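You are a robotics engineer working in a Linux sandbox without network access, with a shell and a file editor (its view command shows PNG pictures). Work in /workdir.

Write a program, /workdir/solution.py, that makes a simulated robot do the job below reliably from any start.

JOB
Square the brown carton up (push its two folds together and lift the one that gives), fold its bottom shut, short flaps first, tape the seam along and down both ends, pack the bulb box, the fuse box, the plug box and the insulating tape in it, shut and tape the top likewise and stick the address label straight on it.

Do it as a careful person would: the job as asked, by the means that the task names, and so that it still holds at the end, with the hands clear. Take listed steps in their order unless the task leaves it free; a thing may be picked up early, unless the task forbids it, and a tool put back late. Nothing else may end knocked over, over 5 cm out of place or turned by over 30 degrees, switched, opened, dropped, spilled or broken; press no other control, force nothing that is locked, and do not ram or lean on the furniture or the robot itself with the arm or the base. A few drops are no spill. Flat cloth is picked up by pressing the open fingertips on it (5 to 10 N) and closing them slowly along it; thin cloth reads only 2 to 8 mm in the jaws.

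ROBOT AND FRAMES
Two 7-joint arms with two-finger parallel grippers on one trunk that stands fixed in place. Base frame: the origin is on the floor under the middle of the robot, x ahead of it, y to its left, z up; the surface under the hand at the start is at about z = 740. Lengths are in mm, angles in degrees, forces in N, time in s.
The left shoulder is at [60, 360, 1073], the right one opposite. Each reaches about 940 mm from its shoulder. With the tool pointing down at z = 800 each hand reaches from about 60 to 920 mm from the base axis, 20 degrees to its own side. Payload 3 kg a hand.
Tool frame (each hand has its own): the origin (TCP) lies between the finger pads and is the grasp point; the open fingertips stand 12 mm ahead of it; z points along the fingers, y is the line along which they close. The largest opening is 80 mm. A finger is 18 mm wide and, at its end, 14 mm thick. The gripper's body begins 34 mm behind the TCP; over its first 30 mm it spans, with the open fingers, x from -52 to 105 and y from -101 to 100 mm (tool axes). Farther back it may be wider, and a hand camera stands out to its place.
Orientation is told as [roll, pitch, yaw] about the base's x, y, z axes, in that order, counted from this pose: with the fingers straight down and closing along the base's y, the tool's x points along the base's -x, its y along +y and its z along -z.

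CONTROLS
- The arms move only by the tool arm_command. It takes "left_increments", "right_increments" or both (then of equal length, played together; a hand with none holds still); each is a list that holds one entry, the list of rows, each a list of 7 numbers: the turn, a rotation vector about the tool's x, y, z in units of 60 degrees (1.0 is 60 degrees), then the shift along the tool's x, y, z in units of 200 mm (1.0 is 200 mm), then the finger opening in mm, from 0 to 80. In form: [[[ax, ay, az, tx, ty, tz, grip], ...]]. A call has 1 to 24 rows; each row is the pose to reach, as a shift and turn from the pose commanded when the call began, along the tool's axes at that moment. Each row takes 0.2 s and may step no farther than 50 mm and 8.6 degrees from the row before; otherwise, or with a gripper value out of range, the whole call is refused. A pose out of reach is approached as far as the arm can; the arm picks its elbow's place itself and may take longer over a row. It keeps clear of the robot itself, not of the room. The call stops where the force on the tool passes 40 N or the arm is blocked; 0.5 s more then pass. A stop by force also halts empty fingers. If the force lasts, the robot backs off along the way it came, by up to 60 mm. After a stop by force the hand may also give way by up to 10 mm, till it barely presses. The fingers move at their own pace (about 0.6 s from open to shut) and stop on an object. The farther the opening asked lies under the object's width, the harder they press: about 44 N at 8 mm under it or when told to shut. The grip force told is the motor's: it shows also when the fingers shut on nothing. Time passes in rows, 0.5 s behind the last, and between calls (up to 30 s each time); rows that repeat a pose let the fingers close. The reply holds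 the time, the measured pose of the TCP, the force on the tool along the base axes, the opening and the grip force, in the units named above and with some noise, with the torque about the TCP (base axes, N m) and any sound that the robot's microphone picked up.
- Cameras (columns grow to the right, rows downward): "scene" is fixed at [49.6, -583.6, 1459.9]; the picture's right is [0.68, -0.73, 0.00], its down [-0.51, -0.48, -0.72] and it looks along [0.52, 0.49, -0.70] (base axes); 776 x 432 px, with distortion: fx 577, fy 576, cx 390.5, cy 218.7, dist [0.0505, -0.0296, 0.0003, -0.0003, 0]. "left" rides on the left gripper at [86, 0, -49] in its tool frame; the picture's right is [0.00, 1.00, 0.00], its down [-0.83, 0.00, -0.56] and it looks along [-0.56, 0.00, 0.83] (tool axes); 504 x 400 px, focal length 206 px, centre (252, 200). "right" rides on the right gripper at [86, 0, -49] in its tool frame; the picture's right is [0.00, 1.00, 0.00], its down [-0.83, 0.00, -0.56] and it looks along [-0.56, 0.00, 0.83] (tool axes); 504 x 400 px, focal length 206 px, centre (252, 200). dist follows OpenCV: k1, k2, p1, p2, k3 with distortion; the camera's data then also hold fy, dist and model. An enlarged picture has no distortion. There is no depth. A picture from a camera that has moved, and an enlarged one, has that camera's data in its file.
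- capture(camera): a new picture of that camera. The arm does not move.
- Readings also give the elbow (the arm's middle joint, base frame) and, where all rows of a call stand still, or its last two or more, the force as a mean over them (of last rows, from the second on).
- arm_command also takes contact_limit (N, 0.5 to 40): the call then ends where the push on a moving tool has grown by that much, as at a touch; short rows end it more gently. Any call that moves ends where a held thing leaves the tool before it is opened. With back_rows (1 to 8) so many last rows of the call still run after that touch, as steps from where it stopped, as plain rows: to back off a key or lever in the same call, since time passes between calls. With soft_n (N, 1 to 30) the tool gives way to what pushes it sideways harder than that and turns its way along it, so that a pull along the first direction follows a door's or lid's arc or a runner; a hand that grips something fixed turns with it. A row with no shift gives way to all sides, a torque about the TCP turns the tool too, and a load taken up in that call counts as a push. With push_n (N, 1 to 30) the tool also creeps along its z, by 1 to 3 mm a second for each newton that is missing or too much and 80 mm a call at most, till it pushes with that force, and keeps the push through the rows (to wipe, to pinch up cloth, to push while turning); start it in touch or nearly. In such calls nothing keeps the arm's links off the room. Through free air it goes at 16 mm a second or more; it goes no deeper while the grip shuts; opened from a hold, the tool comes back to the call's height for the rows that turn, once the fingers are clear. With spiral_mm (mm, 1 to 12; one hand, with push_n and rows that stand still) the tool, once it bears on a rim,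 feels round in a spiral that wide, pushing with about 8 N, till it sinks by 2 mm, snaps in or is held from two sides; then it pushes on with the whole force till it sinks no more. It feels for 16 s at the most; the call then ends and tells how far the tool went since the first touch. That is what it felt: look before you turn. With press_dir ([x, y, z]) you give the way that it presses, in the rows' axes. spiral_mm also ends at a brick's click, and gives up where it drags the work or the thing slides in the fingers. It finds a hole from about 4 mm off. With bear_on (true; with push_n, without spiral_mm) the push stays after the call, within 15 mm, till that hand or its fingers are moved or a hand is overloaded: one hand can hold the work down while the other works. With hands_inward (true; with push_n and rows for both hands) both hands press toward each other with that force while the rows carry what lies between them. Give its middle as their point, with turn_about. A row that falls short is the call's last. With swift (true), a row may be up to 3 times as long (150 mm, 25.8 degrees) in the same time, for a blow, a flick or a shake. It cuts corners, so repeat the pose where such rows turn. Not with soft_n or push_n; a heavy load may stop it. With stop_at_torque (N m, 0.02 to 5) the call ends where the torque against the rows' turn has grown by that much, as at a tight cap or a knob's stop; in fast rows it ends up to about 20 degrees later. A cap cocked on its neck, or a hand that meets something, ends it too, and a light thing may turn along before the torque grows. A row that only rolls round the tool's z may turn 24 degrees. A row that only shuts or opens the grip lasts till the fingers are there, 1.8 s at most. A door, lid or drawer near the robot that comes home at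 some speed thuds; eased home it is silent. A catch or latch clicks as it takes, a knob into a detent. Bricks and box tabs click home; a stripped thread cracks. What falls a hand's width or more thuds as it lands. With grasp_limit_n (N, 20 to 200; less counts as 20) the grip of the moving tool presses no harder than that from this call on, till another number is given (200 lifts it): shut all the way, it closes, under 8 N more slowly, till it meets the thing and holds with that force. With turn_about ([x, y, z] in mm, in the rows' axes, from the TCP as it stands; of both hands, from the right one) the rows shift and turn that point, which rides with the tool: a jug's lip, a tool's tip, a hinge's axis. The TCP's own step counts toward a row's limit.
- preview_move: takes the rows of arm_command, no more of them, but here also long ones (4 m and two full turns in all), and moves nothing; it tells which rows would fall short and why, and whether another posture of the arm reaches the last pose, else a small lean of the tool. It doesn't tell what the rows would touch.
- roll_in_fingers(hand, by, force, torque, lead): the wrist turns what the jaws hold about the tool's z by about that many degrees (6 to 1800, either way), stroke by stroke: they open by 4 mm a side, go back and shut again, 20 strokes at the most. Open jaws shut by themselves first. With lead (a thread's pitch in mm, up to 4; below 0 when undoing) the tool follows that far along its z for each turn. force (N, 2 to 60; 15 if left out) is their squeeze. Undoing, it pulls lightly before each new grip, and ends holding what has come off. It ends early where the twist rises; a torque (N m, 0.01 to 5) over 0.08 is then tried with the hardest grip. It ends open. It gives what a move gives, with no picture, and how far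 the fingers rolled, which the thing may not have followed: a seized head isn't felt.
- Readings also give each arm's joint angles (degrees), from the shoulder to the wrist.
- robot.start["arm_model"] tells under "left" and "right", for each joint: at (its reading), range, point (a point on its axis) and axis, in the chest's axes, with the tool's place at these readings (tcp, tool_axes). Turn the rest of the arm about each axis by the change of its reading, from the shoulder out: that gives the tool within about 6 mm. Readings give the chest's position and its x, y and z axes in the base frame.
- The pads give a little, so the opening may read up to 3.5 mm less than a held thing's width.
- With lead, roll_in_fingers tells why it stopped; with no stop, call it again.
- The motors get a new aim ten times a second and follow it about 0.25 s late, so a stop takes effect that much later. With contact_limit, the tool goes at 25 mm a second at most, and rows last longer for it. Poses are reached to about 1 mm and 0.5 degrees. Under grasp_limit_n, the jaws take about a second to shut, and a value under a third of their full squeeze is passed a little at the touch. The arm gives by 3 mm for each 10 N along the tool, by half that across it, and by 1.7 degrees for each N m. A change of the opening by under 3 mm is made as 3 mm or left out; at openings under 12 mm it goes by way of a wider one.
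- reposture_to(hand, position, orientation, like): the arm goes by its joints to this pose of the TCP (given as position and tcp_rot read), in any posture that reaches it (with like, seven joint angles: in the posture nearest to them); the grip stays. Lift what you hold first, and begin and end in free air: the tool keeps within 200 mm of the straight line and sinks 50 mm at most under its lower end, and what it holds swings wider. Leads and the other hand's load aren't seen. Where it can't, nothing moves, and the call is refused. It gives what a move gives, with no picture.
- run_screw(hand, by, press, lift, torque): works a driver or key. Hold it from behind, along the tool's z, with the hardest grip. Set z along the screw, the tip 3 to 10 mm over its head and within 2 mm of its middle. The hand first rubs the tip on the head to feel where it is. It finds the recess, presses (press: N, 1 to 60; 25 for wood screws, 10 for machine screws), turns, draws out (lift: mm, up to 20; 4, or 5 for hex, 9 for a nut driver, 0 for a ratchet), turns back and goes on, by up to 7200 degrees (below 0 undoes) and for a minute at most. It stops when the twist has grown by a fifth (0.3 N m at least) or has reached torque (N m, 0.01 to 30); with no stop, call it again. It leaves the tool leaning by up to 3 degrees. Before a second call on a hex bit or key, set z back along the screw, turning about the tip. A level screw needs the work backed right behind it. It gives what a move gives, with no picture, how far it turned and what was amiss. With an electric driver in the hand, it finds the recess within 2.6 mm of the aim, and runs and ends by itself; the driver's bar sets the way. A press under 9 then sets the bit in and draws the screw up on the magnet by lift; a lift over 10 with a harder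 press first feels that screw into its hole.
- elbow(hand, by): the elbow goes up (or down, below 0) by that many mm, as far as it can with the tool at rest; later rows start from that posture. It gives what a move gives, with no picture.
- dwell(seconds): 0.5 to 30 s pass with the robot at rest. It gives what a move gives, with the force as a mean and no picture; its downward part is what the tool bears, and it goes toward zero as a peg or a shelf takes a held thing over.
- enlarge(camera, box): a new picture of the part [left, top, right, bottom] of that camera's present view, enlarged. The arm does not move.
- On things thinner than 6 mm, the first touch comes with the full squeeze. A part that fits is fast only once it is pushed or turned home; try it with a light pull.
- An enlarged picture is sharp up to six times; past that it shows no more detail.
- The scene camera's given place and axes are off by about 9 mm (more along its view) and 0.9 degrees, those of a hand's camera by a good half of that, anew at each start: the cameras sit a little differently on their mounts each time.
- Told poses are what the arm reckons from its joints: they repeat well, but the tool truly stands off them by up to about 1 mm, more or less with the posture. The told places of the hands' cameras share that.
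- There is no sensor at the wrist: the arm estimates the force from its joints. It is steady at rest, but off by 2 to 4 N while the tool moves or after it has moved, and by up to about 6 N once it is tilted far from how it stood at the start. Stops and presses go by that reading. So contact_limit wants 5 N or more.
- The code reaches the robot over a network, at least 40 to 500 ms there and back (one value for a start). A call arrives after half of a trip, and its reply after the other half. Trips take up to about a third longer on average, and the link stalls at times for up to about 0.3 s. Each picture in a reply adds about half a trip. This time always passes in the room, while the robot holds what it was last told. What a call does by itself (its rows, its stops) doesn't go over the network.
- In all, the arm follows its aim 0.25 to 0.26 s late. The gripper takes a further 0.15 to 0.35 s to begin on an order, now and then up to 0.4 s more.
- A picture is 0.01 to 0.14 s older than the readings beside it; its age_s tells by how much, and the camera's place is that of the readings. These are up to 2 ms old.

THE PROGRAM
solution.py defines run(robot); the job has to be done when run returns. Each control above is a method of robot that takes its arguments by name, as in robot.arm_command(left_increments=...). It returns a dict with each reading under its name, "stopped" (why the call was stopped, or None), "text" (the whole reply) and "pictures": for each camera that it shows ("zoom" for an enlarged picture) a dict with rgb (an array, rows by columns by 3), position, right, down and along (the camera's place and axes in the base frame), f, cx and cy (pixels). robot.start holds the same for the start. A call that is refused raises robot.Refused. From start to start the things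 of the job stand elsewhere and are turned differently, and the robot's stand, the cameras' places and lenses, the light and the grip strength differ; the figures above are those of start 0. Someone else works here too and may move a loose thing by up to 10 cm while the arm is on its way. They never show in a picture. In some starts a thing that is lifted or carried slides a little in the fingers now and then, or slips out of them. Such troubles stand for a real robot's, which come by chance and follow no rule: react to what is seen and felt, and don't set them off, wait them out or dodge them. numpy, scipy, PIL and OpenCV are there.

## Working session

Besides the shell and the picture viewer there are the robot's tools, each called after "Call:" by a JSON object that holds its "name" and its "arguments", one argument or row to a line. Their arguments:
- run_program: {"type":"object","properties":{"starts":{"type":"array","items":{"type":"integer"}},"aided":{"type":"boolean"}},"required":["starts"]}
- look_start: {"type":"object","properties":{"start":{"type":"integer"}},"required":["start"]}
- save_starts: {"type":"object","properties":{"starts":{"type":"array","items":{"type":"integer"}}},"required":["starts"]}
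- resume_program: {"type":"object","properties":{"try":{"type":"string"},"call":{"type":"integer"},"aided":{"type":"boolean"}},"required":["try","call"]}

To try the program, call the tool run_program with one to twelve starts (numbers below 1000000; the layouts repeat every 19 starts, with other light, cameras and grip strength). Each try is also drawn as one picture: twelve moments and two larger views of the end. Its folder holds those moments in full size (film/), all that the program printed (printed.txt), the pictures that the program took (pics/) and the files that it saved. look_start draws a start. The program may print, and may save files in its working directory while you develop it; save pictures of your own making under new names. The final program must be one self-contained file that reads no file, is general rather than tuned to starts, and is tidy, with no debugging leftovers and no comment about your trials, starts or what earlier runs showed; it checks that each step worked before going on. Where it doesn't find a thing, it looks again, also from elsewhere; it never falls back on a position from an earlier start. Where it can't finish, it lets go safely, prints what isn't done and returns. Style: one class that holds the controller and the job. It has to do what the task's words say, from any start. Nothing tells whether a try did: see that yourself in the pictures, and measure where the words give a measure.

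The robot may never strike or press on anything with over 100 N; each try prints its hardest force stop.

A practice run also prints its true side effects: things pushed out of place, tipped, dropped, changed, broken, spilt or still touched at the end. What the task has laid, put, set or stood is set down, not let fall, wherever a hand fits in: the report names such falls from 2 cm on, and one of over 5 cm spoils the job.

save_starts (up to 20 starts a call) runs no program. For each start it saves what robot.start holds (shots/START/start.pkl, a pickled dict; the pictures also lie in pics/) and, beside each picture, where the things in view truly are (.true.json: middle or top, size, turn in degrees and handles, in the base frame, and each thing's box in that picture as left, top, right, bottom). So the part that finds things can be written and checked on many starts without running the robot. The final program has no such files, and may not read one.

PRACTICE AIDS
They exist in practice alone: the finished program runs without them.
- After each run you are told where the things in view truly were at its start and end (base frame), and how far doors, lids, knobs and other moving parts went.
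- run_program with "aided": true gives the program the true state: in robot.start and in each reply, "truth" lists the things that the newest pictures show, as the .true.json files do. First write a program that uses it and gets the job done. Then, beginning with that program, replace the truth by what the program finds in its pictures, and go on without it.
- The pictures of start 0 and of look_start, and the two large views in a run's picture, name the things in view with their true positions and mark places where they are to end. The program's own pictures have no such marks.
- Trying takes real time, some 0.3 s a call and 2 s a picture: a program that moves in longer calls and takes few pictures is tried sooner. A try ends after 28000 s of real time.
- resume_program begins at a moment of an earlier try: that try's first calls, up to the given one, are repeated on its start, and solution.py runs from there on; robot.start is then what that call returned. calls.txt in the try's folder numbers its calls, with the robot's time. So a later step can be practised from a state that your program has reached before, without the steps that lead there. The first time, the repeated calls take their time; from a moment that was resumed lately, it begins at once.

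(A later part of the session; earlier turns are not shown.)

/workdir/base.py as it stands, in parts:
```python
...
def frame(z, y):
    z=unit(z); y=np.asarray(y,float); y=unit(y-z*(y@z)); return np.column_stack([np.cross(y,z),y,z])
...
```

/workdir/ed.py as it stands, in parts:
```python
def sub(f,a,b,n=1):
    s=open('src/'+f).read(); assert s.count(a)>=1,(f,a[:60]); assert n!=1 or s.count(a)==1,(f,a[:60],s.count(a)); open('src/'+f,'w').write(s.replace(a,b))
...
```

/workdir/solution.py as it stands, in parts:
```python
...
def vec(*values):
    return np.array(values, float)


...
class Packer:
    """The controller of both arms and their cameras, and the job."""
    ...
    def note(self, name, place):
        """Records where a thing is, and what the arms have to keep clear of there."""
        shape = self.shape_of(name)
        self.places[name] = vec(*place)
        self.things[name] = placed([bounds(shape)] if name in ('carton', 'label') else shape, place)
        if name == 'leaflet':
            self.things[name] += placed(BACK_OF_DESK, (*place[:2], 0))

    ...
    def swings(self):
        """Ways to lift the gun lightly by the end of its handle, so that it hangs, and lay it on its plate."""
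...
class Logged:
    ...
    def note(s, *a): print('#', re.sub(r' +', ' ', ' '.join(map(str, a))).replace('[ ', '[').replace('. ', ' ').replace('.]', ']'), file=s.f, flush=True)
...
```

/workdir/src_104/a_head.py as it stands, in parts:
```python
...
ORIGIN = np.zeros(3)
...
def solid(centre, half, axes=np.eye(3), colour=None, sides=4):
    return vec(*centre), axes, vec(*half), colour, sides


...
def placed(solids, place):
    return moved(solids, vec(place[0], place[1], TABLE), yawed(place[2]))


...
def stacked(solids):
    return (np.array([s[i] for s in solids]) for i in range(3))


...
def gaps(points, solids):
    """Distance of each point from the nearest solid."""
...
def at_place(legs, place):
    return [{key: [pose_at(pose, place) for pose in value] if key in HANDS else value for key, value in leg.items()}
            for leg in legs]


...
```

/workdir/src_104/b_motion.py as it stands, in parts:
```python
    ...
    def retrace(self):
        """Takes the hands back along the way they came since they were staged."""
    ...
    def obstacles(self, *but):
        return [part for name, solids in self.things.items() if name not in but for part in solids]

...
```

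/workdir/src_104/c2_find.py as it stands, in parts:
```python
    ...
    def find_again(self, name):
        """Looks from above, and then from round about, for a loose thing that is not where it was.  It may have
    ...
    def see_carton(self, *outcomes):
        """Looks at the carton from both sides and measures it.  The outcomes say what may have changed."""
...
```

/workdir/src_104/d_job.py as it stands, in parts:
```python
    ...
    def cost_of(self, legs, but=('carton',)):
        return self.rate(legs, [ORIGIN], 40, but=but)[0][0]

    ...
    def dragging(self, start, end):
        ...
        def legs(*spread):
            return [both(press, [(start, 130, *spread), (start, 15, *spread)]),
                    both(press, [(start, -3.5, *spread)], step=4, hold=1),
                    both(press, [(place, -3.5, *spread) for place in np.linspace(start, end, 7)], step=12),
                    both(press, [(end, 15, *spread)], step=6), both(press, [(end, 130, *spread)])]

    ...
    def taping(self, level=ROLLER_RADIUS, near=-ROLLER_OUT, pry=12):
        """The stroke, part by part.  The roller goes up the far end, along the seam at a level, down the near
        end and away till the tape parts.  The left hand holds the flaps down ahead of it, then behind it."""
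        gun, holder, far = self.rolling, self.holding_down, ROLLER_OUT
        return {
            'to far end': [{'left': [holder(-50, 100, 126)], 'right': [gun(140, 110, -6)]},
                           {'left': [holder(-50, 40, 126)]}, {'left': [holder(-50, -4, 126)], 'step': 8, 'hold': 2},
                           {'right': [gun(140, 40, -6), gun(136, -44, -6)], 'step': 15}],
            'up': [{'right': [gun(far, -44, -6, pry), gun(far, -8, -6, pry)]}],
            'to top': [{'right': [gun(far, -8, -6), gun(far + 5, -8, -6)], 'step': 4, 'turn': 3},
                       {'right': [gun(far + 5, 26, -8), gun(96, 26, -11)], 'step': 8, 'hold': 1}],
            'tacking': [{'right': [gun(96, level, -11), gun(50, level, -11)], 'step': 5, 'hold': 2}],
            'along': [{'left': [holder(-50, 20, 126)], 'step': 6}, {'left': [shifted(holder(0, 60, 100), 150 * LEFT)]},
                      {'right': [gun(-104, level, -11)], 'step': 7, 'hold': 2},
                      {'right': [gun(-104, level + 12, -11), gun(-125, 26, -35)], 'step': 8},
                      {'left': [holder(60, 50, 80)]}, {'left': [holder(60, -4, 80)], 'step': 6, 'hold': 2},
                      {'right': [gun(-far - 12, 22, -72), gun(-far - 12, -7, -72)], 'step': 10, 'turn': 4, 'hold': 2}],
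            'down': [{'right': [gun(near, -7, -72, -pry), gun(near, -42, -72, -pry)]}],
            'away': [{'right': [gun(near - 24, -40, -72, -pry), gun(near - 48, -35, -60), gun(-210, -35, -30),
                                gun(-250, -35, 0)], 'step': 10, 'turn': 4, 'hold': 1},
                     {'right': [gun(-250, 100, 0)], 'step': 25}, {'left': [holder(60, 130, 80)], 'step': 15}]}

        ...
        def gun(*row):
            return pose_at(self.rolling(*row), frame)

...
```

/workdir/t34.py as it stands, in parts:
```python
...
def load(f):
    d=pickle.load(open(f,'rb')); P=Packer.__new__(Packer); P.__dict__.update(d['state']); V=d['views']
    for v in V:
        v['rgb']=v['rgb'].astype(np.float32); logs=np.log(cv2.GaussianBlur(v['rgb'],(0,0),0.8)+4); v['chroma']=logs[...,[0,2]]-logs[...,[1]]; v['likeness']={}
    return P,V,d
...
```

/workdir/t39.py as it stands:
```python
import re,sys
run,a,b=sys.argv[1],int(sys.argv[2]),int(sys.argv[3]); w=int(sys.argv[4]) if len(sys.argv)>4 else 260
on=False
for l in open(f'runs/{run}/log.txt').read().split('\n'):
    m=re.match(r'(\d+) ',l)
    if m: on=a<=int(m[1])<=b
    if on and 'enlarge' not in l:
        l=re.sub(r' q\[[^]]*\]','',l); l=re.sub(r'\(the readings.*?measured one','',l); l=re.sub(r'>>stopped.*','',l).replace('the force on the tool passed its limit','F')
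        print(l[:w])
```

```bash
cd /workdir; python3 t39.py 106_start123 60 90 200 | sed 's/T\[[^]]*\]//g'
```

```text
60 repostu t86   |l [471 -65 892] [0 4 -90] F[-1 1 2]  w80.0 g0
61 repostu t88   |r [440 -449 1022] [-4 5 44] F[0 0 0]  w80.0 g0
62 repostu t89   |r [451 -294 895] [0 4 90] F[-2 -1 0]  w80.0 g0
63 arm_com t92   |l [471 -65 777] [0 4 -90] F[1 0 1]  w12.0 g0 |r [452 -293 780] [0 4 90] F[-2 -2 1]  w12.0 g0
64 arm_com t94   |l [471 -65 763] [0 4 -90] F[-5 5 13]  w12.0 g0 |r [451 -293 765] [0 4 90] F[-4 -2 13]  w12.0 g0
# rows 19
65 arm_com t95   |l [471 -65 763] [0 4 -90] F[-4 5 13]  w12.0 g0 |r [452 -293 765] [0 4 90] F[-4 -2 13]  w12.0 g0
66 arm_com t96   |l [472 -66 763] [0 4 -90] F[-6 4 14]  w12.0 g0 |r [453 -293 765] [0 4 90] F[-9 -4 15]  w12.0 g0
67 arm_com t96   |l [472 -66 763] [0 4 -90] F[-5 5 13]  w12.0 g0 |r [455 -293 765] [0 4 90] F[-7 -3 15]  w11.9 g0
68 arm_com t97   |l [473 -65 763] [0 4 -90] F[-5 3 12]  w12.1 g0 |r [458 -293 765] [0 4 90] F[-8 -5 14]  w11.8 g0
69 arm_com t98   |l [474 -65 763] [0 4 -90] F[-3 3 12]  w12.1 g0 |r [461 -293 765] [0 4 90] F[-8 -2 14]  w11.8 g0
70 arm_com t99   |l [475 -65 763] [0 4 -90] F[-4 3 12]  w12.1 g0 |r [465 -293 765] [0 4 90] F[-9 -3 10]  w11.8 g0
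71 arm_com t99   |l [475 -65 763] [0 4 -90] F[-4 4 11]  w12.1 g0 |r [467 -293 765] [0 4 90] F[-10 -5 13]  w11.8 g0
72 arm_com t100   |l [476 -65 763] [0 4 -90] F[-4 4 12]  w12.1 g0 |r [469 -292 765] [0 4 90] F[-9 -5 12]  w11.8 g0
73 arm_com t101   |l [476 -65 763] [0 4 -90] F[-4 3 11]  w12.1 g0 |r [472 -292 765] [0 4 90] F[-8 -4 13]  w11.8 g0
74 arm_com t102   |l [477 -65 763] [0 4 -90] F[-3 3 11]  w12.1 g0 |r [476 -292 765] [0 4 90] F[-9 -3 14]  w11.8 g0
75 arm_com t102   |l [478 -65 763] [0 4 -90] F[-3 4 11]  w12.1 g0 |r [478 -292 765] [0 4 90] F[-8 -3 13]  w11.8 g0
76 arm_com t103   |l [478 -65 763] [0 4 -90] F[-4 3 11]  w12.1 g0 |r [481 -292 765] [0 4 90] F[-8 -2 14]  w11.8 g0
77 arm_com t104   |l [479 -65 763] [0 4 -90] F[-3 2 10]  w12.1 g1 |r [484 -292 765] [0 4 90] F[-7 -2 10]  w11.8 g0
78 arm_com t105   |l [479 -65 763] [0 4 -90] F[-5 2 11]  w12.0 g0 |r [487 -292 766] [0 4 90] F[-9 -1 12]  w11.8 g0
79 arm_com t106   |l [480 -65 763] [0 4 -90] F[-4 2 11]  w12.0 g1 |r [490 -292 765] [0 4 90] F[-8 -2 12]  w11.8 g0
80 arm_com t106   |l [480 -65 763] [0 4 -90] F[-4 1 10]  w12.0 g1 |r [492 -291 765] [0 4 90] F[-9 -4 14]  w11.8 g0
81 arm_com t107   |l [481 -65 763] [0 4 -90] F[-3 2 11]  w12.0 g0 |r [495 -291 765] [0 4 90] F[-9 -3 14]  w11.9 g0
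82 arm_com t108   |l [482 -65 763] [0 4 -90] F[-2 2 10]  w12.0 g0 |r [498 -291 765] [0 4 90] F[-10 -2 14]  w11.9 g0
83 arm_com t109   |l [482 -65 763] [0 4 -90] F[-4 2 12]  w12.0 g0 |r [501 -291 765] [0 4 90] F[-8 -2 13]  w11.9 g0
```

```bash
cd /workdir && cat > t40.py <<'E'
import glob,re,sys,numpy as np
ph_want=sys.argv[1]
for f in sorted(sum((glob.glob(f'runs/{p}_start*/log.txt') for p in sys.argv[2:]),[])):
    L=open(f).read().split('\n'); tag=f[5:].split('/')[0].replace('_start',':'); ph=None; out=[]
    for l in L:
        if l.startswith('# PHASE'): ph=l.split()[2]
        if ph==ph_want and 'arm_com' in l and '|l' in l and '|r' in l:
            F=[np.array(x.split(),float) for x in re.findall(r' F\[([^]]*)\]',l)]
            z=re.findall(r'\|[lr] \[\S+ \S+ (\d+)\]',l)
            out.append(f'{z[1]}:{F[0][2]:.0f}/{F[1][2]:.0f}')
    print(tag,' '.join(out[:9]))
E
python3 t40.py 7 102 105; python3 t40.py 8 105; python3 t40.py 2 105;  grep -n "^def both" -A8 src/a_head.py; grep -n "^def at_place" -A8 src/a_head.py
```

```text
102:100 923:2/-1 923:2/-4 908:1/-3 897:2/1 887:0/0 886:1/0 1040:1/-1 1144:2/-2
102:101 922:0/0 923:-1/-1 908:0/-1 896:-2/-1 886:-1/0 886:0/-1 1040:-3/-1 1143:-3/0
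102:102 922:-3/1 922:-3/2 908:-4/2 897:-3/2 887:0/4 886:-3/2 1040:-4/1 1143:-1/-2
102:104 922:3/0 923:1/0 908:1/-1 896:2/0 887:2/2 886:1/-2 1040:1/0 1143:0/0
102:106 922:0/-1 923:0/-4 907:0/2 896:2/-2 886:2/1 886:2/3 1040:1/0 1144:-1/-3
102:108 922:2/-2 922:3/-3 908:1/1 896:3/1 886:2/2 886:2/0 1040:2/-1 1143:0/0
102:109 922:0/-3 922:1/-4 907:2/3 896:0/3 886:3/3 886:1/3 1040:0/1 1144:1/2
102:110 922:3/-2 923:3/-2 908:2/-1 897:3/0 887:4/-1 886:3/-2 1040:2/-2 1143:1/1
102:112 922:0/0 923:0/1 908:-2/-1 896:-1/-1 887:0/0 886:-1/-2 1040:0/-2 1144:0/0
102:116 922:1/0 923:1/0 908:2/1 896:1/1 887:1/3 886:2/0 1040:1/1 1143:0/1
105:120 922:3/0 923:2/-2 908:2/0 897:2/-1 887:2/0 886:2/-1 1040:1/-1 1144:0/0
105:121 922:4/-2 922:1/-3 908:2/-2 896:1/-3 887:4/-1 886:2/-3 1040:2/-3 1143:0/-1
105:122 923:-1/0 922:2/-1 908:0/-2 897:0/-3 887:1/-1 886:-2/-3 1040:1/-4 1143:-1/-2
105:123 922:4/-2 923:4/0 908:2/-2 897:3/-1 887:3/-1 886:2/-4 1040:4/-2 1143:1/0
105:124 922:-2/2 923:-1/1 908:-1/2 896:-2/3 886:-1/4 886:-1/4 1040:-1/3 1144:-2/-1
105:125 922:2/-3 922:1/-4 908:1/-5 897:2/-4 887:2/-4 886:2/-5 1040:1/-4 1144:0/-1
105:126 922:0/0 922:0/-2 908:-2/0 897:-1/0 887:-1/0 886:-1/-2 1040:-1/-2 1143:1/0
105:127 922:0/1 922:0/1 907:2/2 902:12/23 900:-1/0 901:0/0 942:0/0 1013:0/-1 1118:-1/0
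105:128 923:0/0 922:-2/-1 908:-1/-1 897:-2/0 887:-1/0 886:-1/-1 1040:-1/-1 1143:0/0
105:129 922:-1/2 922:-1/1 908:0/4 897:-2/3 887:-1/4 886:0/2 1040:1/2 1144:-2/-2
105:120 972:1/-2 972:2/-3 964:2/0 878:3/-1 854:8/0 853:3/0 1091:2/0 1119:0/-1
105:121 972:2/-2 972:1/-3 975:1/-1 878:0/-4 853:2/-2 853:2/-5 1091:0/-2 1119:1/-2
105:122 971:0/-3 972:1/-4 975:-1/0 879:0/-2 855:-2/0 853:0/-6 1091:0/-5 1119:-1/-2
105:123 971:5/-3 972:5/-2 974:2/-1 878:4/-1 854:5/-2 853:3/-2 1092:3/-3 1119:3/0
105:124 971:-1/2 972:0/2 976:1/4 879:-4/4 855:-5/7 854:-1/3 1092:-2/1 1119:-2/0
105:125 971:4/-5 972:4/-6 976:4/-2 879:2/-3 854:0/-4 853:1/-4 1091:2/-4 1119:1/-1
105:126 972:-2/-1 972:-1/-3 965:-1/0 878:0/-2 854:4/1 853:0/-2 1092:-2/-2 1119:0/-1
105:127 972:0/1 971:2/-1 963:0/-2 877:-2/-1 853:2/-1 853:-2/-1 1091:-1/0 1119:-3/0
105:128 972:-1/-1 972:2/-2 975:4/4 878:-1/-2 854:1/0 853:-1/-2 1091:-1/-2 1119:-1/-2
105:129 972:1/4 972:1/1 974:-1/2 879:1/3 854:-1/4 854:0/3 1091:0/0 1119:1/0
105:120 899:2/2 900:1/-1 936:2/0 884:2/-2 876:9/5 874:1/0 1071:1/0 1155:1/0
105:121 899:1/-1 900:2/-3 936:1/-2 885:-1/-2 876:6/4 874:1/-2 1071:0/-1 1155:2/0
105:122 899:2/-3 900:1/-3 936:1/0 884:-1/-1 876:2/7 874:0/-2 1072:0/0 1155:1/-1
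105:123 898:2/0 900:4/-1 936:2/-1 884:4/-1 876:11/3 874:4/-2 1071:4/-1 1155:1/2
105:124 899:-1/4 899:0/1 936:0/2 885:-2/0 876:3/8 875:-2/1 1070:-3/-1 1156:2/0
105:125 899:2/-5 900:2/-4 885:4/-5 876:10/1 875:4/-4 1072:2/-5 1155:2/0
105:126 899:0/0 900:-1/-2 936:-1/0 884:0/-1 876:2/5 874:-2/-1 1071:0/-1 1155:-1/1
105:127 899:0/1 899:0/1 936:1/0 884:0/-2 876:4/5 874:0/-1 1071:0/0 1155:-2/0
105:128 899:0/-1 899:1/-1 885:1/-1 876:5/4 874:0/0 1070:-1/-2 1155:0/0
105:129 899:0/3 900:2/0 936:0/2 885:0/2 875:7/4 874:0/3 1071:0/2 1155:-1/0
332:def both(pose_of, rows, **pace):
333-    """A leg in which both hands go through pose_of(hand, *row)."""
334-    return dict({hand: [pose_of(hand, *row) for row in rows] for hand in HANDS}, **pace)
335-
336-
337-class Packer:
338-    """The controller of both arms and their cameras, and the job."""
339-
313:def at_place(legs, place):
314-    return [{key: [pose_at(pose, place) for pose in value] if key in HANDS else value for key, value in leg.items()}
315-            for leg in legs]
316-
317-
318-def touching(point, axes, spot, opening):
319-    """The pose that brings a spot of the tool frame to a point."""
320-    return point - axes @ spot, axes, opening
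321-
```

```bash
cd /workdir && awk '/# PHASE 5/{p=1} /# PHASE 10/{p=0} p' runs/105_start127/log.txt | grep "^# \(carton\|station\|PHASE\|again\|near\|NOT\)" | cut -c1-200; awk '/# PHASE 10/{p=1} /# PHASE 14/{p=0} p' runs/105_start127/log.txt | grep "^# " | cut -c1-160; ls runs/105_start127/pics | sed -n '1,400p' | grep -E "^(2[89]|30)" | tr '\n' ' '
```

```text
# PHASE 5 taping the bottom
# near tape gun True [1.5 0.3 -0.4] [607.6 -523.7 14.3] err [3.7 1 0.3] q0.31
# near tape gun True [-0.8 -0.2 -0.3] [606.9 -523.9 14 ] err [3.9 0.8 0 ] q0.34
# carton inverted [584.6 -228.1 -159.6] moved [-0.3 2.7 0.4] err [0.1 -1.6 0.4] skew 2.4 [90 90 90 90] in0.72 W87/93/87 F90/90/90/90 z866.0 tilt90
# PHASE 6 putting the tape gun back
# PHASE 7 tipping it on end
# station [570 -156.5 0 ]
# carton inverted [640.3 -206.8 -158.5] moved [55.7 21.2 1.2] err [0 0 0] skew 3.0 [90 90 90 90] in0.36 in0.72 on0.50 W87/93/87 F90/90/90/90 z866.0 tilt90
# NOT OK
# PHASE 7 tipping it on end
# station [555 -180.5 0 ]
# carton inverted [556 -182 -179.8] moved [1 -1.5 0.2] err [0.5 -1.5 0.2] skew 2.2 [90 90 90 90] in0.72 W87/93/87 F90/90/90/90 z866.0 tilt90
# station [570 -156.5 0 ]
# carton on end [570.8 -160.3 180.7] moved [0.8 -3.8 0.7] err [0 0 0] skew -4.2 [2 1 0 0] on0.65 on0.66 in0.38 W87/93/87 F1/-/-0/0 z853.0 tilt87
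# PHASE 8 tipping it upright
# station [595 -180.5 0 ]
# carton upright [599.7 -181.3 0.1] moved [4.7 -0.8 0.1] err [-0.3 -1.3 0.1] skew -2.2 [-1 2 1 0] up0.75 on0.46 W88/92/- F1/1/-0/0 z792.0 tilt90
# PHASE 9 spreading the flaps
# carton upright [601.8 -182.8 0.1] moved [2.1 -1.5 -0 ] err [1.3 -1.8 0.1] skew -2.7 [-51 3 -50 -1] up0.79 up0.50 W88/92/- F-51/1/-52/0 z792.0 tilt90
# PHASE 10 packing the bulb box
# near bulb box True [0.7 1.4 0 ] [577.6 95.1 2.7] err [0.6 0.1 -0.3] q0.38
# inside bulb box True [0.1 -27.2 764 ] True
# PHASE 11 packing the fuse box
# near fuse box True [2.9 1.8 0.4] [507 190.5 -87.1] err [2 0.5 -0.1] q0.32
# inside fuse box True [0.1 -30.2 796 ] True
# PHASE 12 packing the plug box
# near plug box True [1.7 2.4 -0.2] [641.6 181.4 -59.9] err [1.6 1.4 -0.9] q0.19
# inside plug box True [0.2 41.8 764 ] True
# PHASE 13 packing the insulating tape
# near insulating tape True [3.3 0.5 0 ] [578 20.8 3.2] err [3 -1.2 -0 ] q0.44
# inside insulating tape True [-0.8 39.8 793 ] True
292_zoom.json 292_zoom.png 298_zoom.json 298_zoom.png 299_zoom.json 299_zoom.png 305_zoom.json 305_zoom.png 
```

```bash
cd /workdir && python3 t39.py 105_start128 520 590 150 | sed 's/T\[[^]]*\]//g; s/repostu/R/; s/arm_com/A/' | cut -c1-125; sed -n 466,634p src/d_job.py
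```

```text
520 R t1176   |r [430 -321 1056] [-7 21 30] F[2 0 0]  w79.9 g0
521 R t1178   |r [416 -302 1106] [0 -1 58] F[0 0 -1]  w79.9 g0
522 R t1180   |l [425 -54 1106] [0 -1 -62] F[0 0 -2]  w79.9 g0
523 A t1182   |l [424 -55 1106] [0 -1 -62] F[1 1 -1]  w79.9 g0 |r [416 -302 1106] [0 -1 58] F[1 -1 0]  w79.9
# carton upright [491.5 -178.8 39.1] moved [-0.3 2.2 -0.7] err [-0.5 -1.3 0.1] skew -2.2 [53 87 49 92] up0.78 W87/93/87 F50/8
# PHASE 17 taping the top
# RIGHT 180
526 R t1188   |l [331 560 1130] [0 0 0] F[0 0 -1]  w79.9 g0
527 R t1190   |r [403 -343 1111] [4 -5 2] F[2 1 0]  w79.9 g0
528 R t1192   |r [406 -428 1040] [5 -2 -58] F[1 0 -1]  w79.9 g0
529 R t1194   |r [332 -566 914] [0 0 -124] F[1 -1 -1]  w79.9 g0
# near tape gun False [-11 6.4 1.2] [365.9 -494.5 56.9] err [1.5 3 0.9] q0.25
# RIGHT 180
531 R t1198   |r [322 -560 915] [0 0 -123] F[1 0 -1]  w79.9 g0
# near tape gun True [0.5 -0.3 -0.8] [366.3 -494.9 56.1] err [2 2.7 0.1] q0.31
533 A t1200   |r [323 -561 915] [0 0 -124] F[1 -1 0]  w56.1 g0
534 A t1203   |r [322 -560 795] [0 0 -124] F[-2 -2 1]  w56.1 g0
535 A t1205 {'contact_limit': 12}  |r [322 -560 765] [0 0 -124] F[1 1 1]  w56.1 g0
536 A t1208 {'grasp_limit_n': 20}  |r [322 -560 765] [0 0 -124] F[0 2 0]  w22.1 g18
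537 A t1213   |r [383 -469 965] [0 0 -124] F[0 -1 -4]  w22.1 g18
538 A t1218   |r [467 -344 1084] [0 0 -124] F[-1 -1 -4]  w22.1 g17
539 R t1219   |r [460 -313 1171] [6 2 -87] F[0 -1 -4]  w22.1 g17
540 R t1221   |r [464 -323 1220] [11 0 -54] F[0 -2 -3]  w22.1 g18
541 R t1222   |r [495 -350 1219] [11 -4 -24] F[0 0 -5]  w22.1 g18
542 R t1224   |r [546 -369 1170] [6 -6 7] F[0 0 -4]  w22.1 g18
543 R t1225   |r [596 -367 1086] [0 0 40] F[0 0 -3]  w22.1 g17
544 A t1231   |r [507 -440 1002] [0 -28 40] F[0 1 -1]  w22.1 g17
545 A t1236   |r [392 -536 810] [0 0 40] F[-2 -1 -1]  w22.1 g17
546 A t1238   |r [400 -529 771] [0 0 40] F[-2 0 -1]  w22.1 g17
547 A t1240 {'grasp_limit_n': 200}  |r [400 -529 770] [0 0 40] F[-1 -1 -1]  w56.1 g0
548 A t1244   |r [396 -544 919] [0 0 40] F[0 0 -3]  w56.1 g0
# again tape gun
549 R t1246   |r [446 -511 966] [6 13 32] F[-1 0 -1]  w56.1 g0
550 R t1247   |r [478 -473 1033] [0 29 20] F[0 -1 -1]  w56.1 g0
551 A t1249   |r [478 -473 1034] [0 29 20] F[0 -1 -1]  w79.9 g0
552 capture t0 {'camera': 'right'} 
# again tape gun [468.1 -472.2 40.3] 0 tilt 0 q0.38 err [0.6 2.9 0.3] 
554 R t1252   |r [493 -433 960] [12 1 36] F[1 2 1]  w79.9 g0
555 R t1254   |r [476 -466 919] [0 -17 40] F[-1 0 -2]  w79.9 g0
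# near tape gun True [1.3 -1.4 0.9] [469.4 -473.6 41.1] err [2 1.6 1.1] q0.31
557 A t1256   |r [477 -467 809] [0 -17 41] F[-1 0 -1]  w43.9 g0
558 A t1258 {'contact_limit': 12}  |r [477 -467 769] [0 -17 41] F[2 0 0]  w43.9 g0
559 A t1260   |r [477 -467 769] [0 -17 41] F[2 0 0]  w29.9 g0
560 A t1262   |r [488 -458 769] [0 -17 41] F[0 -1 -2]  w29.9 g0
561 A t1264 {'grasp_limit_n': 200}  |r [488 -458 769] [0 -17 41] F[-1 0 2]  w22.1 g29
562 A t1266   |r [487 -458 789] [0 -18 41] F[-1 -1 -6]  w22.1 g29
563 A t1269   |r [488 -458 989] [0 -17 41] F[0 0 -5]  w22.1 g30
564 R t1270   |r [466 -432 1060] [1 -24 32] F[0 0 -6]  w22.1 g30
565 R t1272   |r [449 -418 1064] [0 -24 23] F[-1 0 -6]  w22.1 g29
566 R t1274   |r [432 -450 988] [0 -17 9] F[1 0 -5]  w22.1 g29
567 A t1276   |r [432 -449 814] [0 -17 10] F[-2 -1 -5]  w22.1 g29
568 A t1279 {'contact_limit': 12}  |r [432 -449 769] [0 -18 10] F[1 0 -4]  w22.1 g29
569 A t1281   |r [432 -449 769] [0 -17 10] F[0 0 0]  w34.0 g0
570 A t1283   |r [425 -450 769] [0 -17 10] F[0 0 -1]  w43.9 g0
571 A t1285   |r [418 -452 919] [0 -17 10] F[0 2 -1]  w43.9 g0
# near tape gun True [-0.5 3.1 -0.5] [408.3 -450.3 8.9] err [1.8 2 -0.1] q0.33
573 R t1286   |r [418 -449 919] [0 -17 9] F[1 0 -1]  w43.9 g0
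# near tape gun True [-0.2 0.1 -0.1] [408 -450.2 8.9] err [1.5 2.2 -0.1] q0.36
575 A t1288   |r [417 -448 808] [0 -17 9] F[-1 1 -1]  w43.9 g0
576 A t1291 {'contact_limit': 12}  |r [418 -448 769] [0 -17 9] F[0 0 0]  w43.9 g0
577 A t1293   |r [418 -448 769] [0 -17 9] F[0 0 0]  w29.9 g0
578 A t1295   |r [432 -446 769] [0 -17 9] F[-1 1 -2]  w29.9 g0
579 A t1297 {'grasp_limit_n': 200}  |r [432 -446 769] [0 -17 9] F[-1 1 -2]  w22.1 g29
580 A t1299   |r [431 -447 788] [0 -17 9] F[0 0 -6]  w22.1 g28
581 A t1301   |r [431 -447 990] [0 -17 9] F[1 1 -6]  w22.1 g29
582 R t1303   |r [508 -305 1068] [28 -17 -1] F[-1 0 -6]  w22.1 g29
583 R t1305   |r [541 -211 1152] [48 -1 -6] F[0 0 -8]  w22.1 g29
584 R t1306   |r [567 -162 1199] [58 22 -4] F[0 -1 -6]  w22.1 g29
585 R t1308   |r [597 -125 1190] [57 49 -3] F[2 1 -6]  w22.1 g29
586 R t1309   |r [615 -79 1128] [19 72 -32] F[2 0 -4]  w22.1 g29
587 R t1311   |l [478 358 1198] [19 -27 -27] F[1 0 -1]  w79.9 g0
588 R t1313   |l [417 80 1278] [39 -53 -71] F[0 0 0]  w79.9 g0
589 R t1315   |l [460 -83 1159] [6 -41 -37] F[0 1 -2]  w79.9 g0
590 R t1317   |l [455 -211 959] [0 -28 -15] F[1 0 -2]  w79.9 g0
    def over_gun(self, place, height, opening, back=0):
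        return self.wielding((place * (1, 1, 0) + (TABLE + 29 + height) * UP - back * heading(place[2]),
                              yawed(place[2]) @ FINGERS_DOWN, opening))

    def gun_taking(self, place=None):
        return [{'right': [self.over_gun(self.places['tape gun'] if place is None else place, height, 60, back)
                           for height, back in ((150, 14), (0, 14), (0, 0), (220, 0))]}]

    def take_gun(self):
        """Takes the gun by its handle, right behind the roll.  One that has fallen is first laid right."""
        def over(*rows):
            return [self.over_gun(self.places['tape gun'], *row) for row in rows]

        for _ in range(6):
            if self.lies['tape gun'] or self.cost_of(self.gun_taking(), ['tape gun']) >= NO_GO:
                self.right_gun()
                continue
            self.stage(self.gun_taking(), ['tape gun'])
            if not self.find_near('right', 'tape gun', 10):
                continue
            self.play([{'right': over((150, 44, 14), (40, 44, 14))}])
            if self.lower('right', *over((0, 44, 14)), 12):
                self.play([{'right': over((0, 30, 14)), 'hold': 2}, {'right': over((0, 30)), 'step': 3, 'hold': 2}])
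                self.grip('right', 0, grasp_limit_n=200)
                width = self.opening('right')
                self.play([{'right': over((20, 0)), 'step': 5, 'hold': 2}])
                if abs(width - HANDLE) < 2.5 and abs(self.opening('right') - width) < 0.45:
                    if self.gun_home is None:
                        self.gun_home = self.places['tape gun']
                    self.pick_up('right', 'tape gun', self.return_gun)
                    self.hold_gun(GUN_SEAT)
                    return self.play([{'right': over((220, 0)), 'step': 20}])
            self.retrace()
            self.find_again('tape gun')
        raise RuntimeError('cannot take the tape gun')

    def right_gun(self):
        """Brings a fallen gun a step nearer to lying on its plate at its place."""
        if self.gun_home is None:
            self.gun_home = self.places['tape gun']
        cost, taking, finish = min(self.topplings() if self.lies['tape gun'] % 180 else self.swings(),
                                   key=lambda way: way[0])
        if cost >= NO_GO:
            return self.make_room()
        self.stage(at_place(taking, self.places['tape gun']), ['tape gun'])
        if self.find_near('right', 'tape gun', 10):
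            *approach, down, up = at_place(taking, self.places['tape gun'])
            self.play(approach)
            if self.lower('right', *down['right'], 12):
                self.grip('right', 0, grasp_limit_n=20)
            if self.holds('right') and self.opening('right') < HANDLE + 13:
                self.pick_up('right', 'tape gun', finish)
                self.play([up])
                finish()
            else:
                self.retrace()
            self.find_again('tape gun')

    def make_room(self):
        """Moves the carton away from the gun and from the gun's place."""
        def nearness(places):
            return sum(np.maximum(280 - np.linalg.norm(places[:, :2] - spot, axis=1), 0) ** 2 / 1500 for spot in spots)

        spots = [(place + along * heading(place[2]))[:2] for place in (self.places['tape gun'], self.gun_home)
                 for along in (-80, 150)]
        before = self.places['carton']
        self.carry_for([nearness], False, outline=self.rectangle(114, 79))
        if np.linalg.norm(self.places['carton'] - before) < 10:
            raise RuntimeError('the tape gun lies out of reach')

    def topplings(self):
        """Ways to roll the gun off its edge by its handle, best onto its plate: cost, legs and how to finish."""
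        def finish():
            self.grip('right', 70, grasp_limit_n=200)
            self.put_down('right', 'tape gun', place)
            self.move(step=8, right=[shifted(self.aim['right'], -70 * self.aim['right'][1][:, 2])])

        place, roll = self.places['tape gun'], self.lies['tape gun']
        for side, (flip, pitch), above in itertools.product((1, -1), ((0, 0), (0, 20), (180, -30)), (150, 80)):
            axes = about(LEFT, pitch) @ yawed(flip) @ FINGERS_DOWN
            legs = [{'right': [(vec(-45, 0, TABLE + (19 if roll > 0 else 30) + height), axes, 60)]}
                    for height in (above, 35, 0)]
            legs.append({'right': [(vec(-45, 35 * side, TABLE + 58), about(AHEAD, -42 * side) @ axes, 0)],
                         'turn': 4, 'hold': 2})
            bed = next(stacked(placed([solid((x, 70 * side, 30), ORIGIN) for x in (0, 90, 180)], place)))
            yield (self.cost_of(at_place(legs, place), ['tape gun']) + 20 * (side * roll < 0) + 0.2 * abs(pitch)
                   - 0.05 * above + 40 * (gaps(bed, self.obstacles('tape gun')).min() < 50)), legs, finish

    @staticmethod
    def swinging(flip, *rows):
        """The hand on the end of the gun's handle, which slopes by an angle down to the nose.  The nose is drawn
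        back by so much and lifted by so much."""
        return {'right': [(vec(206 - back - 286 * cos(slope), 0, TABLE + 286 * sin(slope) + lift),
                           about(LEFT, -pitch) @ yawed(flip) @ FINGERS_DOWN, opening)
                          for slope, back, lift, pitch, opening in rows], 'step': 12}

    def swings(self):
        """Ways to lift the gun lightly by the end of its handle, so that it hangs, and lay it on its plate."""
        def finish(laying, place):
            self.loads['right'] = np.array([(0, 0, 70, 35), (0, 0, 165, 75), (0, 0, 245, 45)])
            self.perform(at_place(laying, place), list(self.things))
            self.grip('right', 56, grasp_limit_n=200)
            self.lies['tape gun'] = 0
            self.put_down('right', 'tape gun', place)
            self.rise()

        for flip, leans in ((0, (0, -20)), (180, (0, 25))):
            cost, *bed = min(self.gun_layings((flip + self.lies['tape gun']) % 360), key=lambda way: way[0])
            for lean, back, pitch, above in itertools.product(leans, (0, 140, 280), (0, -25, 25), (150, 80)):
                rows = [(slope, back * (1 - cos(slope)), 0, lean + (pitch - lean) * slope / 90, 0)
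                        for slope in range(10, 81, 10)]
                legs = [self.swinging(flip, (5, 0, lift, lean, 56)) for lift in (above, 30, 0)]
                legs.append(self.swinging(flip, *rows, (85, back, 60, pitch, 0)))
                yield (cost + self.cost_of(at_place(legs, self.places['tape gun']), ['tape gun']) + 0.01 * back
                       + 0.05 * (abs(pitch) - above) + 0.2 * abs(lean)), legs, functools.partial(finish, *bed)

    def gun_layings(self, flip):
        """Ways to lay the hanging gun down, at or near its place, where it can be taken again: cost, legs and place."""
        shifts = np.array(list(itertools.product((0, -40, 40, 80), (0, -40, 40, 80), range(-180, 180, 30))), float)
        places = self.gun_home + shifts
        places += 55 * (heading(self.gun_home[2]) - np.array([heading(yaw) for yaw in places[:, 2]]))
        room = self.room_on_way(self.rectangle(150, 60) + (55, 15, 0), places, places, 1, 'tape gun')
        ahead = places[:, 0] + np.minimum(0, 200 * cos(places[:, 2])) - self.desk
        costs = (np.abs(shifts) @ (0.05, 0.05, 0.04) + penalty(np.minimum(room, ahead), 30, 5) * shifts.any(1)
                 + self.rate(self.gun_taking(ORIGIN), places, but=['tape gun'])[0])
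        for least in (0, -20)[:1 + (flip == 0)]:
            rows = [(90, 30, 60, 0, 0), (90, 20, 45, 30, 0), (90, 0, 12, 30, 0)]
            rows += [(slope, 40 * sin(2 * slope), 0, np.clip(slope - 35 + least, least, 30), 0)
                     for slope in range(80, 9, -10)]
            legs = [self.swinging(flip, *rows, (6, 0, 0, least, 0))]
            total = costs + self.rate(legs, places, but=['tape gun'])[0] - 0.2 * least
            yield total.min(), legs, places[total.argmin()]

    def see_gun(self):
        """Measures with the left camera how the hanging gun lies in the jaws.  False if it isn't seen."""
        position, axes = self.pose('right')

        def build(seat):
            return moved(held_gun_shape(seat), position, axes), None

        ahead = np.degrees(np.arctan2(axes[1, 1], axes[0, 1]))
        self.face(position - 40 * UP, (300, 360), ahead + vec(-30, -15, 0), (0, 15, 30), ['left'],
                  right=[self.aim['right']])
        views = [self.look('left', build(self.seat)[0], 40)]
        fits = [self.fit(views, build, self.seat + (slid, 0, turned), (12, 5, 8), (), (14, 9, 5, 3))
                for slid in (0, -15) for turned in (0, -10, 10)]
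        seat, seen, good = max(fits, key=lambda fit: fit[2].sum())
        if good.sum() < 0.4 * (seen.sum() + 10):
            return False
        self.hold_gun(seat)
        return True

    def return_gun(self):
        def over(*rows):
            return [self.over_gun(self.gun_home, *row) for row in rows]

        way = [{'right': over((220, 0), (0, 0))}]
        self.stage(way, () if self.cost_of(way, ()) < NO_GO else list(self.things))
        self.play([{'right': over((45, 0))}])
        self.lower('right', *over((0, 0)), 12, 4)
        self.grip('right', 34)
        leaving = [{'right': [shifted(self.aim['right'], -8 * heading(self.gun_home[2]), 44)], 'step': 4},
                   {'right': over((150, 44, 14)), 'step': 20}]
        self.put_down('right', 'tape gun', self.gun_home)
        self.play(leaving)
        self.trail = []
        self.find_near('right', 'tape gun', 10)
        x, y, yaw = self.places['tape gun'] - self.gun_home
        if not self.lies['tape gun'] and np.hypot(x, y) < 20 and abs(wrap(yaw)) < 12:
```

```bash
cd /workdir && grep -n "^def penalty" -A6 src/a_head.py; grep -n "^def gaps" -A12 src/a_head.py; grep -n "^def stacked" -A10 src/a_head.py; grep -n "    def obstacles" -A12 src/*.py | cut -d- -f3- ; sed -n '/def fetch_gun/,/def packing_costs/p' src/d_job.py; sed -n '/def pick_up/,$p' src/d_job.py
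```

```text
279:def penalty(value, good, bad):
280-    """Nothing while a value is on the good side, 10 at the bad mark, and very much beyond that."""
281-    share = np.maximum((good - value) / (good - bad), 0)
282-    return 10 * np.minimum(share, 3) ** 2 + 100 * (share > 1)
283-
284-
285-def rows_between(start, leg, step, turn):
234:def gaps(points, solids):
235-    """Distance of each point from the nearest solid."""
236-    least = np.full(points.shape[:-1], np.inf)
237-    for centre, axes, half, _, sides in solids:
238-        local = (points - centre) @ axes
239-        out = np.abs(local) - half
240-        if sides > 4:
241-            out = np.stack([np.hypot(local[..., 0], local[..., 1]) - half[0], out[..., 2]], -1)
242-        outside = np.maximum(out, 0)
243-        least = np.minimum(least, np.sqrt((outside * outside).sum(-1)) + np.minimum(out.max(-1), 0))
244-    return least
245-
246-
134:def stacked(solids):
135-    return (np.array([s[i] for s in solids]) for i in range(3))
136-
137-
138-def carton_shape(stance, skew=0.0, flaps=OPEN):
139-    """The carton's panels over the origin.  The flaps (long, short, long, short) are the upper
140-    ones, as angles from open toward shut.  Its length runs along x unless it stands on end."""
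141-    width = HALF_WIDTH * vec(sin(skew), cos(skew), 0)
142-    length = vec(HALF_LENGTH, 0, 0)
143-    corners = [-length - width, length - width, length + width, width - length]
144-    lower = 90 if stance in ('on end', 'upright') else 0
src/b_motion.py:237:    def obstacles(self, *but):
        return [part for name, solids in self.things.items() if name not in but for part in solids]

    def postures_for(self, hand, positions, frames, tries, but):
        """Postures from which the arm follows each of many paths.  Gives for each its path's number,
        its cost, and the joint angles on the way."""
        low, high = self.chains[hand]['range']
        seeds = EASY_POSTURE + POSTURE_SPREAD * np.random.default_rng(2).normal(size=(tries, 7))
        seeds[:2] = self.angles(hand), EASY_POSTURE
        owners = np.repeat(np.arange(positions.shape[1]), tries)
        angles = np.tile(seeds, (positions.shape[1], 1))
        for _ in range(16):
            angles, off = self.toward(hand, np.clip(angles, low + 8, high - 8), positions[0, owners], frames[0, owners])
    def fetch_gun(self):
        """Takes the gun back to its place if it has been left elsewhere."""
        if self.gun_home is not None:
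            self.take_gun()
            self.return_gun()
        return self.gun_home is None

    # ------------------------------------------------------------------ packing

    def packing_costs(self, places):
    def pick_up(self, hand, name, put_back):
        self.held, self.missed = (hand, name, put_back), []
        del self.things[name]

    def put_down(self, hand, name, place):
        self.empty(hand)
        self.note(name, place)

    def empty(self, hand):
        self.held, self.loads[hand], self.seat, self.trail = None, NO_LOAD, GUN_SEAT, []

    def holds(self, hand):
        return self.opening(hand) > 10 and self.now[hand + '_grip_force'] > 5

    def let_go(self):
        """Takes the hands off the work, puts back what they hold, and finds what they have dropped."""
        self.now = self.robot.dwell(seconds=1)
        self.rise()
        if self.held:
            hand, name, put_back = self.held
            if name == 'label' or self.holds(hand):
                put_back()
            else:
                self.grip(hand, 80, grasp_limit_n=200)
                self.empty(hand)
                self.places[name] = vec(*self.aim[hand][0][:2], 0)
                self.find_again(name)
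        if self.desk:
            self.see_carton()

    def attempt(self, step):
        """Runs a step, if the hands are empty, and tells whether it has worked."""
        for action in [step] * (not self.held) + [self.let_go] * 2:
            try:
                return bool(action())
            except (RuntimeError, ValueError, LookupError, self.robot.Refused) as trouble:
                print(f'Trouble: {trouble}')
        return False

    def steps(self):
        def shutting(end):
            return [(f'folding the short {end} flaps', self.fold_short),
                    (f'folding the long {end} flaps', self.fold_long), (f'taping the {end}', self.tape)]

        return [('finding the things', self.survey), ('squaring the carton', self.square_up),
                ('standing it up', self.stand_up), *shutting('bottom'), ('putting the tape gun back', self.fetch_gun),
                ('tipping it on end', self.tip_on_end), ('tipping it upright', self.tip_upright),
                ('spreading the flaps', self.spread_flaps),
                *[(f'packing the {name}', functools.partial(self.pack, name)) for name in GOODS],
                ('raising the flaps', self.raise_flaps), *shutting('top'), ('sticking the label on', self.label),
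                ('putting the tape gun back', self.fetch_gun), ('clearing the hands', self.clear)]

    def clear(self):
        self.stage([])
        return True

    def run(self):
        steps = self.steps()
        for number, (_, step) in enumerate(steps):
            if not any(self.attempt(step) for _ in range(4)):
                print('Not done: ' + ', '.join(name for name, _ in steps[number:-1]) + '.')
                self.attempt(self.clear)
                return


def run(robot):
    Packer(robot).run()
```

```bash
cd /workdir && python3 - <<'E'
from ed import *
sub('d_job.py',"""                self.retrace()
            self.find_again('tape gun')

    def make_room""","""                self.retrace()
            self.find_again('tape gun')
            self.see_carton()

    def make_room""")
sub('d_job.py',"""            bed = next(stacked(placed([solid((x, 70 * side, 30), ORIGIN) for x in (0, 90, 180)], place)))
            yield (self.cost_of(at_place(legs, place), ['tape gun']) + 20 * (side * roll < 0) + 0.2 * abs(pitch)
                   - 0.05 * above + 40 * (gaps(bed, self.obstacles('tape gun')).min() < 50)), legs, finish
""","""            room = self.room_by_gun([(x, 70 * side, 30) for x in (0, 90, 180)])
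            yield (self.cost_of(at_place(legs, place), ['tape gun']) + 20 * (side * roll < 0) + 0.2 * abs(pitch)
                   - 0.05 * above + 40 * (room < 50)), legs, finish
""")
sub('d_job.py',"""    def topplings(self):""",'''    def room_by_gun(self, points):
        """The least gap from other things of points that are given in the lying gun's frame."""
        spots = next(stacked(placed([solid(point, ORIGIN) for point in points], self.places['tape gun'])))
        return gaps(spots, self.obstacles('tape gun')).min()

    def topplings(self):''')
sub('d_job.py',"""                yield (cost + self.cost_of(at_place(legs, self.places['tape gun']), ['tape gun']) + 0.01 * back
                       + 0.05 * (abs(pitch) - above) + 0.2 * abs(lean)), legs, functools.partial(finish, *bed)
""","""                room = self.room_by_gun([(206 - back, 0, height) for height in (60, 140)])
                yield (cost + self.cost_of(at_place(legs, self.places['tape gun']), ['tape gun']) + 0.01 * back
                       + 0.05 * (abs(pitch) - above) + 0.2 * abs(lean) + 0.4 * max(0, 110 - room),
                       legs, functools.partial(finish, *bed))
""")
sub('d_job.py',"""{'right': [gun(140, 40, -6), gun(136, -44, -6)], 'step': 15}],""","""{'right': [gun(140, 40, -6)], 'step': 15},
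                           {'right': [gun(136, -44, -6)], 'step': 5, 'options': {'contact_limit': 16}}],""")
sub('d_job.py',"""for place in np.linspace(start, end, 7)], step=12),""","""for place in np.linspace(start, end, 7)], step=5),""")
E
grep -n "^def solid" -A5 src/a_head.py; grep -n "^def placed" -A5 src/a_head.py; grep -n "    def rate" -A32 src/b_motion.py
```

```text
115:def solid(centre, half, axes=np.eye(3), colour=None, sides=4):
116-    return vec(*centre), axes, vec(*half), colour, sides
117-
118-
119-def moved(solids, origin, axes):
120-    return [(origin + axes @ c, axes @ a, *rest) for c, a, *rest in solids]
123:def placed(solids, place):
124-    return moved(solids, vec(place[0], place[1], TABLE), yawed(place[2]))
125-
126-
127-def laid_out(points, places):
128-    """Points round the origin, set on the table at each of many places."""
271:    def rate(self, legs, places, tries=16, from_here=False, but=('carton',)):
272-        """What it costs to run the legs at each of the places, and the best postures to begin from."""
273-        if len(places) > 40:
274-            parts = [self.rate(legs, places[i:i + 40], tries, from_here, but) for i in range(0, len(places), 40)]
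275-            return np.concatenate([costs for costs, _ in parts]), [start for _, starts in parts for start in starts]
276-        rows = {hand: [next(leg[hand][0] for leg in legs if hand in leg)]
277-                for hand in HANDS if any(hand in leg for leg in legs)}
278-        for leg in legs:
279-            start = {hand: path[-1] for hand, path in rows.items()}
280-            steps = rows_between(start, {hand: leg.get(hand, [start[hand]]) for hand in rows}, 15, 4)
281-            count = len(next(iter(steps.values())))
282-            for i in range(count):
283-                apart = max(max(np.linalg.norm(steps[hand][i][0] - path[-1][0]) / 45,
284-                                angle_between(steps[hand][i][1], path[-1][1]) / 10) for hand, path in rows.items())
285-                if apart > (1 if i < count - 1 else 0.2):
286-                    for hand, path in rows.items():
287-                        path.append(steps[hand][i])
288-        turns = np.array([yawed(place[2]) for place in places])
289-        costs, paths = np.zeros(len(places)), {}
290-        for hand, path in rows.items():
291-            positions = np.array([turns @ pose[0] for pose in path]) + np.asarray(places) * (1, 1, 0)
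292-            paths[hand] = positions, np.array([turns @ pose[1] for pose in path])
293-            room = np.inf
294-            for position, frame, pose in zip(*paths[hand], path):
295-                spheres = np.vstack([hand_spheres(pose[2]), self.loads[hand]])
296-                centres = position[:, None] + spheres[:, :3] @ frame.transpose(0, 2, 1)
297-                room = np.minimum(room, (gaps(centres, self.obstacles(*but)) - spheres[:, 3]).min(1))
298-            costs += penalty(room, 25, 1)
299-        if len(rows) == 2:
300-            spheres = hand_spheres(80)
301-            left, right = (np.array([p + spheres[:, :3] @ a.T for p, a, _ in rows[hand]]) for hand in HANDS)
302-            costs += penalty(self.gap_between((left, spheres[:, 3]), (right, spheres[:, 3])).min(), 20, 0)
303-        clear = np.flatnonzero(costs < NO_GO)
```

```bash
cd /workdir && python3 mk.py final && cat > t41.py <<'E'
import pickle,numpy as np,types
import solution as S
np.set_printoptions(precision=1,suppress=True)
start=pickle.load(open('shots/14/start.pkl','rb'))
p=S.Packer(types.SimpleNamespace(start=start))
n,st=pickle.load(open('runs/105_start128/state17.pkl','rb')); p.__dict__.update(st)
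p.gun_home=p.places['tape gun']; p.lies['tape gun']=180; p.note('tape gun',S.vec(366,-495,56))
w=sorted(p.swings(),key=lambda w:w[0])
for c,legs,f in w[:5]: print(round(c,1),legs[-1]['right'][-1][0])
p.lies['tape gun']=90; p.note('tape gun',S.vec(366,-495,56))
print(sorted(round(w[0],1) for w in p.topplings())[:4])
E
python3 t41.py
```

```text
8.5 [  41.1    0.  1084.9]
9.5 [  41.1    0.  1084.9]
9.9 [  41.1    0.  1084.9]
10.1 [ -98.9    0.  1084.9]
11.0 [ -98.9    0.  1084.9]
[np.float64(23.2), np.float64(25.1), np.float64(30.0), np.float64(50.0)]
```

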